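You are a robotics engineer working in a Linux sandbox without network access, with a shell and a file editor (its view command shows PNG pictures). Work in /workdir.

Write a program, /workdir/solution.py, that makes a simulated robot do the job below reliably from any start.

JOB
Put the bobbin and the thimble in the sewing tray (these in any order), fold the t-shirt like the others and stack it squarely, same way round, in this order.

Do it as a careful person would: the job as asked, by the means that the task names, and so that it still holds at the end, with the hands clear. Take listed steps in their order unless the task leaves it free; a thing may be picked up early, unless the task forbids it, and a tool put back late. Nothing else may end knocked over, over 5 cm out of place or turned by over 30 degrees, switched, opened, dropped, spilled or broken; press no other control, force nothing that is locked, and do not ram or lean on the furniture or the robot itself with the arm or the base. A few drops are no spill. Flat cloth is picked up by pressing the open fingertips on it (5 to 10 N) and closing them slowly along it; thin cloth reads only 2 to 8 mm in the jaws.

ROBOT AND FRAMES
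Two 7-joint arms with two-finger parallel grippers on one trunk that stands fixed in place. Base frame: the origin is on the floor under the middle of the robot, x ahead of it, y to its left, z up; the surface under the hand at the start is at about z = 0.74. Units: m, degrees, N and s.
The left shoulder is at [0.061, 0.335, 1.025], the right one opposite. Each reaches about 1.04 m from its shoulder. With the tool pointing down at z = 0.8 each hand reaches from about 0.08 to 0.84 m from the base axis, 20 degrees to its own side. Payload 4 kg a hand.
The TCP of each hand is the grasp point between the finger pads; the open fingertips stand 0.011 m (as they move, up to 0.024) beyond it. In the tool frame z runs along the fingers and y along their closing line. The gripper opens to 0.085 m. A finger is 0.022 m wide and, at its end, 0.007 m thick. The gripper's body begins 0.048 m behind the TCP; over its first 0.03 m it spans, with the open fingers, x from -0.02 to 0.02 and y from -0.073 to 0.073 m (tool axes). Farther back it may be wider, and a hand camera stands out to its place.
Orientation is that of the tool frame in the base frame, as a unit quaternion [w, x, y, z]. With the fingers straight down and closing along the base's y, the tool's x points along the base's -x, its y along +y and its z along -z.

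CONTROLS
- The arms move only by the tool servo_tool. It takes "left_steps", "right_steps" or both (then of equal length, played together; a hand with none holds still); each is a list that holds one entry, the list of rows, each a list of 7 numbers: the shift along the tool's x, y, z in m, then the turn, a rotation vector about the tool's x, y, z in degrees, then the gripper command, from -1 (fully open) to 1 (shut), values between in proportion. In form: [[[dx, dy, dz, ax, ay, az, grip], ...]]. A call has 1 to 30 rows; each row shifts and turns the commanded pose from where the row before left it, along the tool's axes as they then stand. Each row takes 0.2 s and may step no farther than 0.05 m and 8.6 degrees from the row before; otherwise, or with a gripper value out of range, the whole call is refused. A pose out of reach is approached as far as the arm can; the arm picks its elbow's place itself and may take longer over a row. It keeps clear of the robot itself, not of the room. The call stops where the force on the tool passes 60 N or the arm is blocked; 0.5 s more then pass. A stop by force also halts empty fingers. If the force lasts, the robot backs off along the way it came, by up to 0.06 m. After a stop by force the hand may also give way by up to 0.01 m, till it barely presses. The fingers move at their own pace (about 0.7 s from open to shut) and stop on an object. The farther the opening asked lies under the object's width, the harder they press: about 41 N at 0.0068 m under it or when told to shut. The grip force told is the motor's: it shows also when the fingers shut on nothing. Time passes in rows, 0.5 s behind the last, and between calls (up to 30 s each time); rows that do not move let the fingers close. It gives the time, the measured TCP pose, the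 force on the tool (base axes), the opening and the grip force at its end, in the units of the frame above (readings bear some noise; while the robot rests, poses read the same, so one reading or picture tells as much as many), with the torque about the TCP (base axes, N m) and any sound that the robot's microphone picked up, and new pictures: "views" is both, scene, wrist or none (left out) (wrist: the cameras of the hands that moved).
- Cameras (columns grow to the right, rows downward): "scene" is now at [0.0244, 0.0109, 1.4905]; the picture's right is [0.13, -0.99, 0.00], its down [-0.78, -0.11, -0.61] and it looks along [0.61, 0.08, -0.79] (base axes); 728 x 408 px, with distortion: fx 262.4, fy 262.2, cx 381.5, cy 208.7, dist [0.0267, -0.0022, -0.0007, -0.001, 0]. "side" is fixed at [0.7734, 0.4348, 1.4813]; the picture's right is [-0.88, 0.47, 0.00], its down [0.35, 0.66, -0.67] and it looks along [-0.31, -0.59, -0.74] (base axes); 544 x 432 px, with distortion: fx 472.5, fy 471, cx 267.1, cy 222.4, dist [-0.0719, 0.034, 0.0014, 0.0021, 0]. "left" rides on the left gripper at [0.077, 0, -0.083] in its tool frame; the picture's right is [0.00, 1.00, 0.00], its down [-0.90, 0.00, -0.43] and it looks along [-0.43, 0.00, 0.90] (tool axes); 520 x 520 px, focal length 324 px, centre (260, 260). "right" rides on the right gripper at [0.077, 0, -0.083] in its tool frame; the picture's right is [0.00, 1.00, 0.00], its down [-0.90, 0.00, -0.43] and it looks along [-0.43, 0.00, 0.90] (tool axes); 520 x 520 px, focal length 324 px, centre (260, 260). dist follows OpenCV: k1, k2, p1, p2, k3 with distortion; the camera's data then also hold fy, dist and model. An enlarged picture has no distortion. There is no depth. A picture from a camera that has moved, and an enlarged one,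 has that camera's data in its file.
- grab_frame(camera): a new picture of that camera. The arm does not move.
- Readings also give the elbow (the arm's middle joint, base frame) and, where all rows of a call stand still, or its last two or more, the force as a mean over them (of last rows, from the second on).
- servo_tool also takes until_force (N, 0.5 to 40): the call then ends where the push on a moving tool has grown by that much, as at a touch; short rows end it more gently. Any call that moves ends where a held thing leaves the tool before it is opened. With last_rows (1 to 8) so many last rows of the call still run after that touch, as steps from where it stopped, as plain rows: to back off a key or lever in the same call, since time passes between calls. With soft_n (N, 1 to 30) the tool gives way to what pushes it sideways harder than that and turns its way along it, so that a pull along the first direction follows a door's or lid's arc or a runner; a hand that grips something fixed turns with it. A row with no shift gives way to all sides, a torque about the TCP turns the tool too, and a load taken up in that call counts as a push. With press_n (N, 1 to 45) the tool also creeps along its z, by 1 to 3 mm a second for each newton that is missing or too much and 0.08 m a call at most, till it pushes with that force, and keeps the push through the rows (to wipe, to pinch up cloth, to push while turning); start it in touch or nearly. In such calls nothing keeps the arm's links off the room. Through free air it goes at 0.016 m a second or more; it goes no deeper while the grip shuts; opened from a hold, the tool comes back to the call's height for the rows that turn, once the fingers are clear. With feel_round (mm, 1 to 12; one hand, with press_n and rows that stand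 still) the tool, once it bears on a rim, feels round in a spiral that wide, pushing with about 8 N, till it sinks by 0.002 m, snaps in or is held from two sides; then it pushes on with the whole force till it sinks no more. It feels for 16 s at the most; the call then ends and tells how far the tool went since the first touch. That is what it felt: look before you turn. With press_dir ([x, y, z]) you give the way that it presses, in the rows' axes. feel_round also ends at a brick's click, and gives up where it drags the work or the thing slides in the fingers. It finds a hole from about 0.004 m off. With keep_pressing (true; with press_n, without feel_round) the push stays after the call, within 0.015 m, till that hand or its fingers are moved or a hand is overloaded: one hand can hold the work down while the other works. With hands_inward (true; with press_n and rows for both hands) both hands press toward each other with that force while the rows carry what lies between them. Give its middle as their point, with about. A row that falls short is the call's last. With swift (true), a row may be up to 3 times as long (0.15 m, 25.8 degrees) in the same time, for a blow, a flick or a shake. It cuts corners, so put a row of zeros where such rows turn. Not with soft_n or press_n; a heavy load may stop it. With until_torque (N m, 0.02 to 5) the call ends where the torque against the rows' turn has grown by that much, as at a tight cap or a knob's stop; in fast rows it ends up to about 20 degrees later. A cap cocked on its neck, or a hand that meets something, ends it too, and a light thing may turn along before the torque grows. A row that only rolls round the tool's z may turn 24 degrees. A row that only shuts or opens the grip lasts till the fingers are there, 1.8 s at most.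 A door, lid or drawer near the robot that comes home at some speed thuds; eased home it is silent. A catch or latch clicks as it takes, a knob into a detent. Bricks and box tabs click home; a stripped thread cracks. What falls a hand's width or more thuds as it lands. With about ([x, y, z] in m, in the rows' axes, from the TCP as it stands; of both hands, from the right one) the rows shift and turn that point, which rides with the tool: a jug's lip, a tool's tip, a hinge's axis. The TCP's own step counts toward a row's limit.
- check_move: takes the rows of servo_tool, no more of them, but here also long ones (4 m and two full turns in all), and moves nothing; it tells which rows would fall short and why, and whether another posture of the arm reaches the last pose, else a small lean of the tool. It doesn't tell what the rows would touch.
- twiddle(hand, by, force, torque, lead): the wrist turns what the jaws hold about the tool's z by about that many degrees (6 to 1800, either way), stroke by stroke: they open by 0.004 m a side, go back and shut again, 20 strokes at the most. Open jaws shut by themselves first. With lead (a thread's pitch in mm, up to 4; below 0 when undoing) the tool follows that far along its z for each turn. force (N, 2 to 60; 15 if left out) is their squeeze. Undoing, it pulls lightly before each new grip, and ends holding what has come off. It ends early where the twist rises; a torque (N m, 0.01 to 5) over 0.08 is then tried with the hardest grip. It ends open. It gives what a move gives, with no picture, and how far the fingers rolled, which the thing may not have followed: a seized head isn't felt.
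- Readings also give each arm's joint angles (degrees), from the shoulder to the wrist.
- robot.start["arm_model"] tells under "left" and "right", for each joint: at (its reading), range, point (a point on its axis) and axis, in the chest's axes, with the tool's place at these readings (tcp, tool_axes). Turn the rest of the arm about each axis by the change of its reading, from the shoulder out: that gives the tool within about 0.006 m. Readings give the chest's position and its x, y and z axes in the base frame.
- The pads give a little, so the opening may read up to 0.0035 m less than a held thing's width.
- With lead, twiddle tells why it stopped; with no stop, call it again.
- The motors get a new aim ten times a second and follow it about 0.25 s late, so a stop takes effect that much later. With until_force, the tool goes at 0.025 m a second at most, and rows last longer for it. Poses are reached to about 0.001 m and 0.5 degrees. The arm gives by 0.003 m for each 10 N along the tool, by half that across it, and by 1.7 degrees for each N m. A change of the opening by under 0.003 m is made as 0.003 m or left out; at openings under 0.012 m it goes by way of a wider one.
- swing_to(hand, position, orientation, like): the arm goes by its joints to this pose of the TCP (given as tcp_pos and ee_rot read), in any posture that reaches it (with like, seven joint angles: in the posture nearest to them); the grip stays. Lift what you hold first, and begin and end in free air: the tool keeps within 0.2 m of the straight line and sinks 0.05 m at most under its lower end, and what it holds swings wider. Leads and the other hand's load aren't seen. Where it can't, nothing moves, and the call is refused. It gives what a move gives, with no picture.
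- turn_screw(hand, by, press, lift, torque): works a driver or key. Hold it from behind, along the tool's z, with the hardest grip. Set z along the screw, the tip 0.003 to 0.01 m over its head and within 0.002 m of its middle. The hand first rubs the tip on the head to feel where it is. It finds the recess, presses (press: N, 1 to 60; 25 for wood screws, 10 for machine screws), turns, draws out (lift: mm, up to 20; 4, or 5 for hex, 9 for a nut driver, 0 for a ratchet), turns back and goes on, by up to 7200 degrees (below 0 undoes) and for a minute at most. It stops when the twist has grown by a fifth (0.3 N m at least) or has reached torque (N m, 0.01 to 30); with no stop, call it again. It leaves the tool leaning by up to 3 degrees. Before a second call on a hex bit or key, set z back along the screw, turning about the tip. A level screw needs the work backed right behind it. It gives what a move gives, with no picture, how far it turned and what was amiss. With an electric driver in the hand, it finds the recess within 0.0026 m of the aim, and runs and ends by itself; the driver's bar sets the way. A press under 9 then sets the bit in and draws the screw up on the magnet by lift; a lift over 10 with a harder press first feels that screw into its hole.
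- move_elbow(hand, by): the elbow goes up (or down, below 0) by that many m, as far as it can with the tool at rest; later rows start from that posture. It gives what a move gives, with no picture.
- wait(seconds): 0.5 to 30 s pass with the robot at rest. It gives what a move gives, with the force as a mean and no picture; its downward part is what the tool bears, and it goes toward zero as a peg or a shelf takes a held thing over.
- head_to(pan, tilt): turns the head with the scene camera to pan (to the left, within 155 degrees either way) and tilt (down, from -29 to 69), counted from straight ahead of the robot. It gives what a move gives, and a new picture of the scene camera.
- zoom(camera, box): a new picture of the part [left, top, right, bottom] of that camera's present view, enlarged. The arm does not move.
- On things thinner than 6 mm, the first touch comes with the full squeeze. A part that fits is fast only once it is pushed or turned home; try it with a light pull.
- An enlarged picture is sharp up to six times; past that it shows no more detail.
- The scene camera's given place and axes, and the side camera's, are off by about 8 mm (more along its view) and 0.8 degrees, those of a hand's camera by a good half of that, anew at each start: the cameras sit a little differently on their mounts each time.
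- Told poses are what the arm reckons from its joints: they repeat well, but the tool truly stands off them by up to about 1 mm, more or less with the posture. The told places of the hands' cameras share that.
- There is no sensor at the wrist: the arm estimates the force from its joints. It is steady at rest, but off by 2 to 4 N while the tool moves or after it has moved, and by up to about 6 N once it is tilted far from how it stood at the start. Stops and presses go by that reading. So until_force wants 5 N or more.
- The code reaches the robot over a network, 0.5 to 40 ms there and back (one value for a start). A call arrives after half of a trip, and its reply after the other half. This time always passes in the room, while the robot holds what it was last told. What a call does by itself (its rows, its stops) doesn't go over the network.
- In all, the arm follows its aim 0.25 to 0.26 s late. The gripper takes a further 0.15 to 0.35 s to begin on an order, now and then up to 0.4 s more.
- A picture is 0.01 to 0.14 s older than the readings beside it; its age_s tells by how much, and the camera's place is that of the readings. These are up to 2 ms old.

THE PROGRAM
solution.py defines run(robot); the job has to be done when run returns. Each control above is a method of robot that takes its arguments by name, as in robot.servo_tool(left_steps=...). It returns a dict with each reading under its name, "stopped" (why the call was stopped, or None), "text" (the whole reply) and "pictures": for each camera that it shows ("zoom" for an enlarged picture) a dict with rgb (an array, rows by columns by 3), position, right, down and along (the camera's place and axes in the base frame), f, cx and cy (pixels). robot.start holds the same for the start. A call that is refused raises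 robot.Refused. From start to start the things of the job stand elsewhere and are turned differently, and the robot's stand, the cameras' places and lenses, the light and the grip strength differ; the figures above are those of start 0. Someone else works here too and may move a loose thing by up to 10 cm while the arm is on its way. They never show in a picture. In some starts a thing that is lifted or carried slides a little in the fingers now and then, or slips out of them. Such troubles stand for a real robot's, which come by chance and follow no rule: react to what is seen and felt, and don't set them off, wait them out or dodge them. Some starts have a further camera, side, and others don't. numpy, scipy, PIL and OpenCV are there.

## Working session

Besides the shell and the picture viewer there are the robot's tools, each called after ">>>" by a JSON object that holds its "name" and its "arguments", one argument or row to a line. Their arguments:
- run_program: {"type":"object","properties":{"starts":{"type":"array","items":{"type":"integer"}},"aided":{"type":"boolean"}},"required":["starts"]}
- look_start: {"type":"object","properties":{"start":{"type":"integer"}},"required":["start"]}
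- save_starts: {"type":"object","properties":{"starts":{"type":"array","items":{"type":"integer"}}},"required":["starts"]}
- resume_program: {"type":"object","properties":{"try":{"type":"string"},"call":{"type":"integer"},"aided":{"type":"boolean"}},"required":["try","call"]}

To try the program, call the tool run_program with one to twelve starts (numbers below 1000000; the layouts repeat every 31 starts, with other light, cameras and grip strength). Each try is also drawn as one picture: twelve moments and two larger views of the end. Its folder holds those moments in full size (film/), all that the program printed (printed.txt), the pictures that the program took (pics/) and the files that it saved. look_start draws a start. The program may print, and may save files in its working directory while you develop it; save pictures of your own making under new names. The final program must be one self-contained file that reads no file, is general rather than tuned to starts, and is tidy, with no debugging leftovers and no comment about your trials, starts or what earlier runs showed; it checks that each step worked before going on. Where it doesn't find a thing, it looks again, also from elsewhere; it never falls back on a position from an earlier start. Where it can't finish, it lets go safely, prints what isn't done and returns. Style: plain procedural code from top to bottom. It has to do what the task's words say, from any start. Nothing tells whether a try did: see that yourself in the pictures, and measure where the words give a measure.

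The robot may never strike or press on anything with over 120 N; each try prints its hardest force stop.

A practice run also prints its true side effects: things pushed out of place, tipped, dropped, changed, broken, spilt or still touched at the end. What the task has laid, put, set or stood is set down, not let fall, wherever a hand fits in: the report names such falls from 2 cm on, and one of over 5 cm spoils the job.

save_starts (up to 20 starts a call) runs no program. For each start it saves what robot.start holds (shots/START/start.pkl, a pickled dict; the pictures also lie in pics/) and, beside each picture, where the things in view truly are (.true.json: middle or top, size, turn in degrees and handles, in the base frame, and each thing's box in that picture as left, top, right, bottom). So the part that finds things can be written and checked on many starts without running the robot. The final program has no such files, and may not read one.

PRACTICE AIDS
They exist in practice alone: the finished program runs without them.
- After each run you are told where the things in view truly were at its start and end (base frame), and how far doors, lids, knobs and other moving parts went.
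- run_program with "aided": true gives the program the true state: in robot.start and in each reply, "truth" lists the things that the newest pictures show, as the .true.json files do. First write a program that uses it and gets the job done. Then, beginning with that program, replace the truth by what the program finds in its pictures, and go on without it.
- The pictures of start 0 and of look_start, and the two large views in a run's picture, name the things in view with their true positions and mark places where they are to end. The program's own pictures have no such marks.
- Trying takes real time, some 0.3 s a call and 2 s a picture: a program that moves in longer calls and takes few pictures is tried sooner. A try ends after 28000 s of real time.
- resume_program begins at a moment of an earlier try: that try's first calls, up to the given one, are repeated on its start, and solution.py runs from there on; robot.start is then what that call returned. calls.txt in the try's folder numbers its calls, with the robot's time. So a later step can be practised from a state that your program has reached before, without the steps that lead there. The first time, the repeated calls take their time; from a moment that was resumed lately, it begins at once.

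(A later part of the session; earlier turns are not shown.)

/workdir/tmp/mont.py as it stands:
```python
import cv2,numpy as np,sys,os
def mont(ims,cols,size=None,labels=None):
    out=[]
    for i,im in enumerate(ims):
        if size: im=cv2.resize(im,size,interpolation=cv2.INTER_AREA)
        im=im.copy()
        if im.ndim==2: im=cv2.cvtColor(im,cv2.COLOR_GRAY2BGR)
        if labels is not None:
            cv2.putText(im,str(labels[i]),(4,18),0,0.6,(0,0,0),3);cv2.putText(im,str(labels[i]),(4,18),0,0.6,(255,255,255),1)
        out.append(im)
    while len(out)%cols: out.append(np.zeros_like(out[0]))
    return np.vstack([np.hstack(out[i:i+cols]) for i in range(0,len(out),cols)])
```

```bash
cd /workdir; ls runs/011_start24; for s in 24 55 86 117 148 179 210 241 272 303; do grep -h -E 'variant|^end|STOP|hang' runs/011_start$s/log.txt | cut -c1-200; done
cat > tmp/last.py <<'E'
import sys; sys.path.insert(0,'/workdir/tmp')
from mont import *
import glob
# last.py run pattern cols size [index]
idx=int(sys.argv[5]) if len(sys.argv)>5 else -1
runs=sorted(glob.glob(f'/workdir/runs/{sys.argv[1]}_*'),key=lambda r:int(r.split('start')[-1]))
ims=[];lab=[];sz=int(sys.argv[4])
for r in runs:
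  for pat in sys.argv[2].split(','):
    fs=sorted(glob.glob(f'{r}/{pat}.png')+glob.glob(f'{r}/{pat}.jpg'))
    if not fs: 
        ims.append(np.zeros((8,8,3),np.uint8));lab.append('');continue
    im=cv2.imread(fs[max(idx,-len(fs))]);h,w=im.shape[:2];k=sz/max(h,w)
    ims.append(cv2.resize(im,(int(round(w*k)),int(round(h*k))),interpolation=cv2.INTER_AREA));lab.append(r.split('start')[-1]+' '+os.path.basename(fs[max(idx,-len(fs))])[:-4])
H=max(i.shape[0] for i in ims);W=max(i.shape[1] for i in ims)
ims=[cv2.copyMakeBorder(i,0,H-i.shape[0],0,W-i.shape[1],0) for i in ims]
cv2.imwrite('/workdir/tmp/a.png',mont(ims,int(sys.argv[3]),None,lab))
E
python3 tmp/last.py 011 'pics/*_left' 4 400
```

```text
ls: cannot access 'runs/011_start24': No such file or directory
grep: runs/011_start24/log.txt: No such file or directory
grep: runs/011_start55/log.txt: No such file or directory
grep: runs/011_start86/log.txt: No such file or directory
grep: runs/011_start117/log.txt: No such file or directory
grep: runs/011_start148/log.txt: No such file or directory
grep: runs/011_start179/log.txt: No such file or directory
grep: runs/011_start210/log.txt: No such file or directory
grep: runs/011_start241/log.txt: No such file or directory
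grep: runs/011_start272/log.txt: No such file or directory
grep: runs/011_start303/log.txt: No such file or directory
Traceback (most recent call last):
  File "/workdir/tmp/last.py", line 15, in <module>
    H=max(i.shape[0] for i in ims);W=max(i.shape[1] for i in ims)
ValueError: max() iterable argument is empty
```

View /workdir/tmp/a.png

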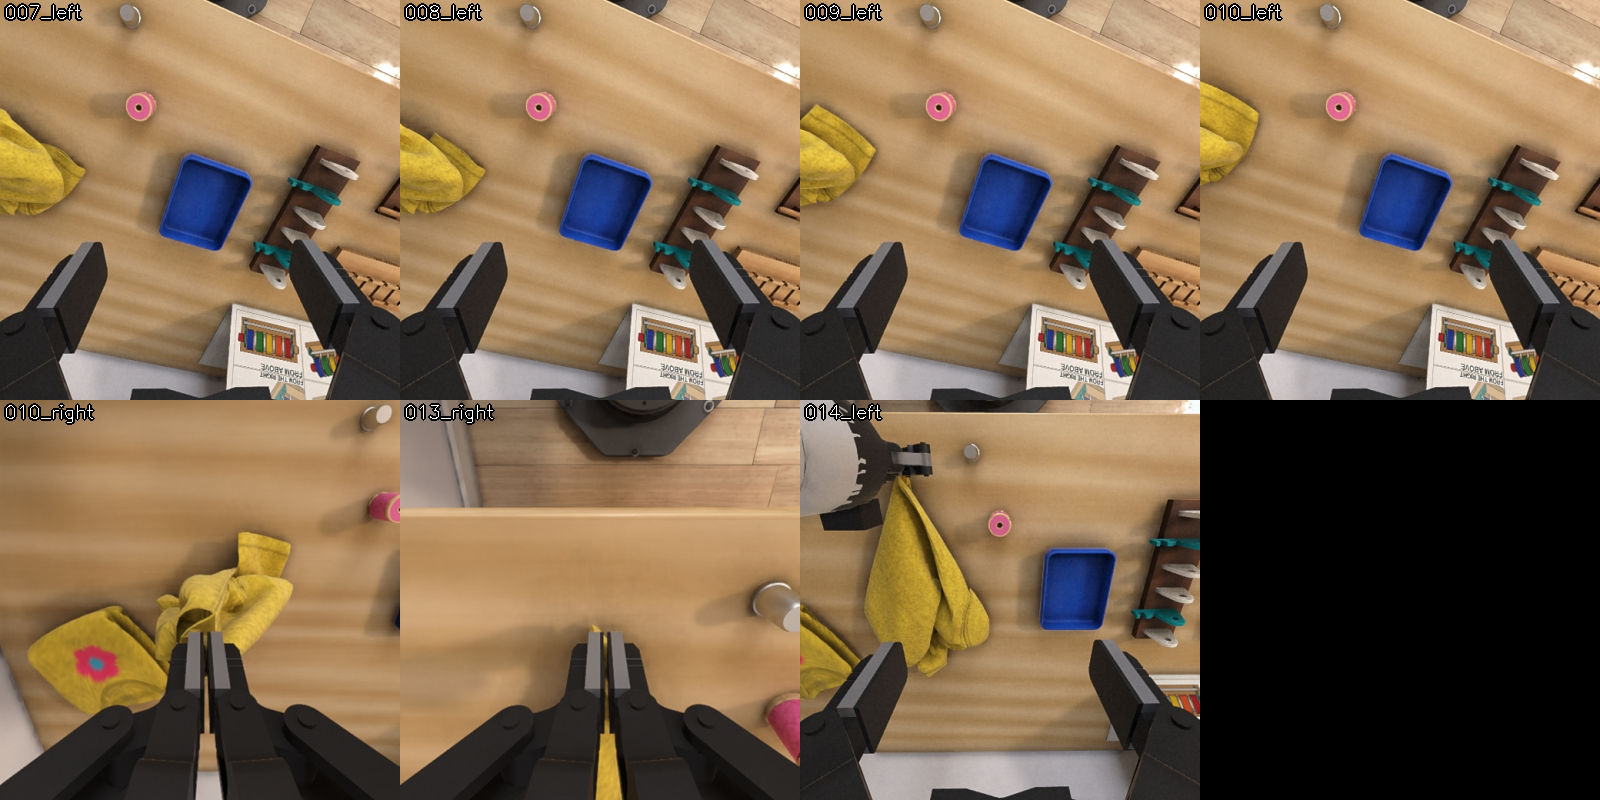

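```bash
cd /workdir && ls && ls runs && ls runs/012_start24 && cat dev/lib0.py dev/lib1.py dev/e1.py
```

```text
dev
pics
runs
shots
solution.py
start0
tmp
003_start14
004_start0
005_start0
006_start1
007_start1
008_start1
009_start1
010_start11
010_start17
010_start19
010_start3
012_start117
012_start148
012_start179
012_start210
012_start24
012_start241
012_start272
012_start303
012_start55
012_start86
calls.txt
film
film.png
log.txt
pics
printed.txt
solution.py
import time
import numpy as np, cv2
from scipy.spatial.transform import Rotation as Rot, Slerp
TZ=0.74
S={}
def upd(r):
    S['r']=r
    return r
def pose(h):
    r=S['r'];q=r[h+'_ee_rot']
    return np.array(r[h+'_tcp_pos']),Rot.from_quat([q[1],q[2],q[3],q[0]])
def down(yaw=0,pitch=0,roll=0):
    # yaw about base z; pitch>0: fingers point forward (+x); roll>0: fingers point left
    return Rot.from_euler('z',yaw,degrees=True)*Rot.from_euler('x',roll,degrees=True)*Rot.from_euler('y',-pitch,degrees=True)*Rot.from_quat([0,1,0,0])
G={'left':-1.0,'right':-1.0}
def grip_of(w): return float(np.clip(1-2*w/0.085,-1,1))
def rows_of(h,way,p,R):
    rows=[]
    for q,Q,g in way:
        d=R.inv().apply(q-p);a=(R.inv()*Q).as_rotvec(degrees=True)
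        rows.append([*map(float,d),*map(float,a),float(g)]);p,R=q,Q
    return rows
def play(robot,ways,**kw):
    n=len(next(iter(ways.values())))
    for i in range(0,n,30):
        a={}
        for h,w in ways.items():
            p,R=pose(h) if i==0 else w[i-1][:2]
            a[h+'_steps']=[rows_of(h,w[i:i+30],p,R)]
            G[h]=w[min(n,i+30)-1][2]
        k=dict(kw)
        if i+30<n: k.pop('views',None)
        r=upd(robot.servo_tool(**a,**k))
        if r['stopped']: print('STOP',r['stopped']);break
    return r
def move(robot,step=0.04,ang=8,minrows=1,**tg):
    kw={k:tg.pop(k) for k in list(tg) if k not in('left','right')}
    tg={h:(t if isinstance(t,list) else [t]) for h,t in tg.items()}
    m=len(next(iter(tg.values())))
    cur={h:pose(h) for h in tg};ways={h:[] for h in tg}
    for j in range(m):
        n=minrows;T={}
        for h in tg:
            t=tg[h][j];p,R=cur[h]
            q=p if t[0] is None else np.array(t[0],float);Q=R if len(t)<2 or t[1] is None else t[1]
            g=t[2] if len(t)>2 else (ways[h][-1][2] if ways[h] else G[h])
            T[h]=(q,Q,g)
            n=max(n,int(np.ceil(np.linalg.norm(q-p)/step)),int(np.ceil(np.degrees((R.inv()*Q).magnitude())/ang)))
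        for h in tg:
            p,R=cur[h];q,Q,g=T[h];v=(R.inv()*Q).as_rotvec()
            for i in range(1,n+1): ways[h].append((p+(q-p)*i/n,R*Rot.from_rotvec(v*i/n),g))
            cur[h]=(q,Q)
    return play(robot,ways,**kw)
def show(h,tag=''):
    r=S['r'];print(tag,h,'t=%.1f'%r['time'],r[h+'_tcp_pos'],'F',r[h+'_wrist_force'],'open',r[h+'_opening'],'gf',r[h+'_grip_force'],'J',r[h+'_joint angles'],'real %.0f'%(time.time()-S['t0']),flush=True)
def init(robot):
    S['t0']=time.time();upd(robot.start)
    for h in G: G[h]=1.0 if robot.start[h+'_opening']<0.012 else grip_of(robot.start[h+'_opening'])
def proj(c,P):
    d=np.atleast_2d(P)-c['position'];z=d@c['along'];x=d@c['right']/z;y=d@c['down']/z
    if 'dist' in c:
        k1,k2,p1,p2,k3=c['dist'];r2=x*x+y*y;k=1+k1*r2+k2*r2*r2+k3*r2**3
        x,y=x*k+2*p1*x*y+p2*(r2+2*x*x),y*k+p1*(r2+2*y*y)+2*p2*x*y
    return np.c_[c['cx']+c['f']*x,c['cy']+c.get('fy',c['f'])*y]
def zoom_at(robot,cam,c,P,size):
    u=proj(c,P)[0];h=size/2*c['f']/((np.array(P)-c['position'])@c['along'])
    H,W=c['rgb'].shape[:2]
    u=np.clip(u,[h,h],[W-h,H-h])
    return robot.zoom(camera=cam,box=[int(u[0]-h),int(u[1]-h),int(u[0]+h),int(u[1]+h)])['pictures']['zoom']
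def shirt(r=None):
    for t in (r or S['r']).get('truth',[]):
        if t['name']=='baby t-shirt': return t
def ext(w): return 0.011+np.sqrt(0.05713**2-(w/2-0.0049)**2)-0.0435
def thing(n,r=None):
    for t in (r or S['r']).get('truth',[]):
        if t['name']==n: return t
def still(robot,n,grips,**kw):
    a={}
    for h,g in grips.items():
        gs=np.linspace(G[h],g,n+1)[1:];G[h]=g
        a[h+'_steps']=[[[0,0,0,0,0,0,float(x)] for x in gs]]
    return upd(robot.servo_tool(**a,**kw))
def side(robot,C=None,size=0.6):
    if C is None: return robot.grab_frame(camera='side')
    z=zoom_at(robot,'side',robot.start['pictures']['side'] if 'side' in robot.start['pictures'] else S['side'],C,size)
def small_parts(robot,h='left'):
    st=robot.start;tr=np.array(thing('sewing tray',st)['centre'])
    for n,off,z in(('bobbin',0.028,0.776),('thimble',-0.028,0.77)):
        c=np.array(thing(n,st)['centre']);g=grip_of(0.05)
        move(robot,**{h:[([c[0],c[1],0.86],down(0),g),([c[0],c[1],z],None,g)]},step=0.03)
        still(robot,1,{h:1.0});show(h,n)
        move(robot,**{h:[([c[0],c[1],0.87],),([tr[0]+off,tr[1],0.87],),([tr[0]+off,tr[1],z+0.005],)]},step=0.03)
        still(robot,1,{h:grip_of(0.045)})
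        move(robot,**{h:[([tr[0]+off,tr[1],0.9],)]})
def own(tag=''):
    t=shirt()
    if t: print(tag,'own',t['own_corners'],'neck',t['neck'],'top',t['top_z'],'open',t['lies_open'],flush=True)
def RM(x,z):
    z=np.array(z,float);z/=np.linalg.norm(z);x=np.array(x,float);x-=z*(x@z);x/=np.linalg.norm(x)
    return Rot.from_matrix(np.c_[x,np.cross(z,x),z])
def pinch(robot,h,p,R,w=0.03,force=7,n=6,views=None):
    g=grip_of(w);z=R.apply([0,0,1]);tip=np.array([p[0],p[1],TZ if len(p)<3 else p[2]])
    move(robot,**{h:[(tip-z*0.08,R,g)]})
    move(robot,**{h:[(tip-z*(ext(w)+0.008),R,g)]},step=0.025)
    kw={'views':views} if views else {}
    still(robot,3,{h:g},press_n=force,**kw);show(h,'pressed')
    still(robot,n,{h:1.0},press_n=force);show(h,'closed')
def pinch(robot,h,p,R,w=0.03,force=7,n=4,views=None):
    g=grip_of(w);z=R.apply([0,0,1]);tip=np.array([p[0],p[1],TZ if len(p)<3 else p[2]])
    move(robot,**{h:[(tip-z*0.1,R,g)]})
    move(robot,**{h:[(tip-z*(ext(w)+0.005),R,g)]},step=0.025)
    kw={'views':views} if views else {}
    still(robot,2,{h:g},press_n=force,**kw);show(h,'pressed')
    still(robot,1,{h:1.0},press_n=force,**kw);show(h,'closed')
def heapframe(robot):
    o=np.array(thing('baby t-shirt',robot.start)['own_corners']);e=o[2,:2]-o[1,:2];e/=np.linalg.norm(e)
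    M=np.array([e,[-e[1],e[0]]]).T
    return (lambda a,b:o[1,:2]+M@[a,b]),np.degrees(np.arctan2(e[1],e[0]))
def top_view(robot,h,x,y):
    return move(robot,**{h:([x-0.1,y,1.02],down(0),-1)},views='wrist')
VAR={258.6:0,305.5:1,298.8:2,258.7:3,296.9:4,303.3:5,278.3:6,256.9:7,318.1:8,301.4:9,298.1:10,248.9:11}
LOG=open('log.txt','w')
_print=print
def print(*a,**k):
    k.pop('flush',None);_print(*a,file=LOG,flush=True)
def U(a): return np.array([np.cos(np.radians(a)),np.sin(np.radians(a))])
def quat(R): q=R.as_quat();return [float(q[3]),float(q[0]),float(q[1]),float(q[2])]
def lean(R,dirn,ang):
    d=U(dirn);return Rot.from_rotvec(np.radians(ang)*np.array([d[1],-d[0],0]))*R
def swing(robot,h,p,R,like=None):
    k={'like':like} if like is not None else {}
    return upd(robot.swing_to(hand=h,position=[float(x) for x in p],orientation=quat(R),**k))
def lay(robot,ends,yaws,drag,D,H,shape,step,tilt0=45,tilt1=10,swift=False,z1=0.772):
    d=U(drag);n=int(np.ceil(np.hypot(D,H-z1)*1.1/step))
    def at(s):
        z=z1+(H-z1)*(1-s if shape==0 else (1-s**1.6 if shape==1 else (1-s)**1.6))
        t=tilt0+(tilt1-tilt0)*s
        return {h:(np.array([*(ends[h]-d*D*(1-s)),z]),lean(down(yaws[h]),0,t),1.0) for h in ends}
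    move(robot,**at(0),step=0.04);move(robot,**at(0),minrows=3,views='scene');own('hang')
    for h in ends: show(h)
    ways={h:[at((i+1)/n)[h] for i in range(n)] for h in ends}
    play(robot,ways,**({'swift':True} if swift else {}));own('laid')
def release(robot,hs,w=0.022):
    still(robot,1,{h:grip_of(w) for h in hs})
    move(robot,**{h:(pose(h)[0]+[0,0,0.1],) for h in hs},step=0.03)
def run(robot):
    init(robot)
    v=VAR[robot.start['pictures']['scene']['f']]
    H,hy=heapframe(robot)
    print('variant',v,time.strftime('%X'))
    small_parts(robot)
    cy=-0.15
    if v in(0,1,2,3,9):
        yl=hy+13-90
        pinch(robot,'left',H(0.168,0.011)+0.010*U(hy-77)+0.006*U(hy+190),lean(down(yl),yl,8),w=0.02,views='wrist')
        move(robot,left=(pose('left')[0]+[0,0.01,0.02],lean(down(yl),-90,15)),step=0.02)
        yr=hy-39-90
        pinch(robot,'right',H(0.002,0.003)+0.006*U(hy-39)+0.010*U(hy-129),down(yr),w=0.02,views='wrist')
        own()
        move(robot,right=([0.47,-0.25,0.95],down(-30)),left=([0.5,-0.04,0.95],down(0)),step=0.04)
        yaws={'left':0,'right':0};W=0.125
        move(robot,right=([0.5,cy-W,1.16],lean(down(0),0,30)),left=([0.5,cy+W,1.16],lean(down(0),0,30)),step=0.04);own()
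        ends={'left':np.array([0.27,cy+W]),'right':np.array([0.27,cy-W])}
        if v==0: lay(robot,ends,yaws,180,0.5,1.15,0,0.04,50)
        if v==1: lay(robot,ends,yaws,180,0.5,1.15,1,0.04,50)
        if v==2: lay(robot,ends,yaws,180,0.5,1.15,0,0.11,50,swift=True)
        if v==3: lay(robot,ends,yaws,180,0.5,1.15,2,0.035,50)
        if v==9:
            move(robot,right=[([0.3,cy-W,1.16],down(0)),([0.24,cy-W,1.1],),([0.26,cy-W,0.9],),([0.64,cy-W,0.772],lean(down(0),0,15))],left=[([0.3,cy+W,1.16],down(0)),([0.24,cy+W,1.1],),([0.26,cy+W,0.9],),([0.64,cy+W,0.772],lean(down(0),0,15))],step=0.04);own()
    else:
        pinch(robot,'left',H(0.002,0.003)+0.006*U(hy-129)+0.010*U(hy-39),down(hy-39),w=0.02,views='wrist')
        move(robot,left=(pose('left')[0]+[-0.02,0,0.03],lean(down(hy-39),-80,35)),step=0.02)
        p=H(0.078,-0.126);g=grip_of(0.025);R=down(hy-90+20)
        move(robot,right=([0.6,-0.3,1.0],R,g));move(robot,right=([*p,0.9],R,g))
        move(robot,right=([*p,0.792],R,g),step=0.025,views='wrist')
        still(robot,1,{'right':1.0});show('right');own()
        move(robot,right=([0.62,-0.24,0.92],down(-30)),left=([0.44,-0.15,0.92],lean(down(10),-80,20)),step=0.04);own()
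        yaws={'left':0,'right':-90};W=0.11
        move(robot,right=([0.5,cy-W,1.12],lean(down(-90),0,30)),left=([0.5,cy+W,1.12],lean(down(0),0,30)),step=0.04);own()
        ends={'left':np.array([0.27,cy+W]),'right':np.array([0.27,cy-W])}
        if v==4: lay(robot,ends,yaws,180,0.45,1.11,0,0.04,45)
        if v==5: lay(robot,ends,yaws,180,0.45,1.11,1,0.04,45)
        if v==6: lay(robot,ends,yaws,180,0.45,1.11,0,0.11,45,swift=True)
        if v==7: lay(robot,ends,yaws,180,0.45,1.11,2,0.035,45)
        if v==8:
            move(robot,right=[([0.3,cy-W,1.12],down(-90)),([0.24,cy-W,1.08],),([0.26,cy-W,0.9],),([0.6,cy-W,0.772],lean(down(-90),0,10))],left=[([0.3,cy+W,1.12],down(0)),([0.24,cy+W,1.08],),([0.26,cy+W,0.9],),([0.6,cy+W,0.772],lean(down(0),0,10))],step=0.04);own()
    release(robot,('left','right'))
    move(robot,right=([0.35,-0.35,1.05],down(0),-1),left=([0.4,cy+0.03,1.13],down(0),-1),step=0.05,views='wrist');own('end')
    print('end',time.strftime('%X'),S['r']['time'])
```

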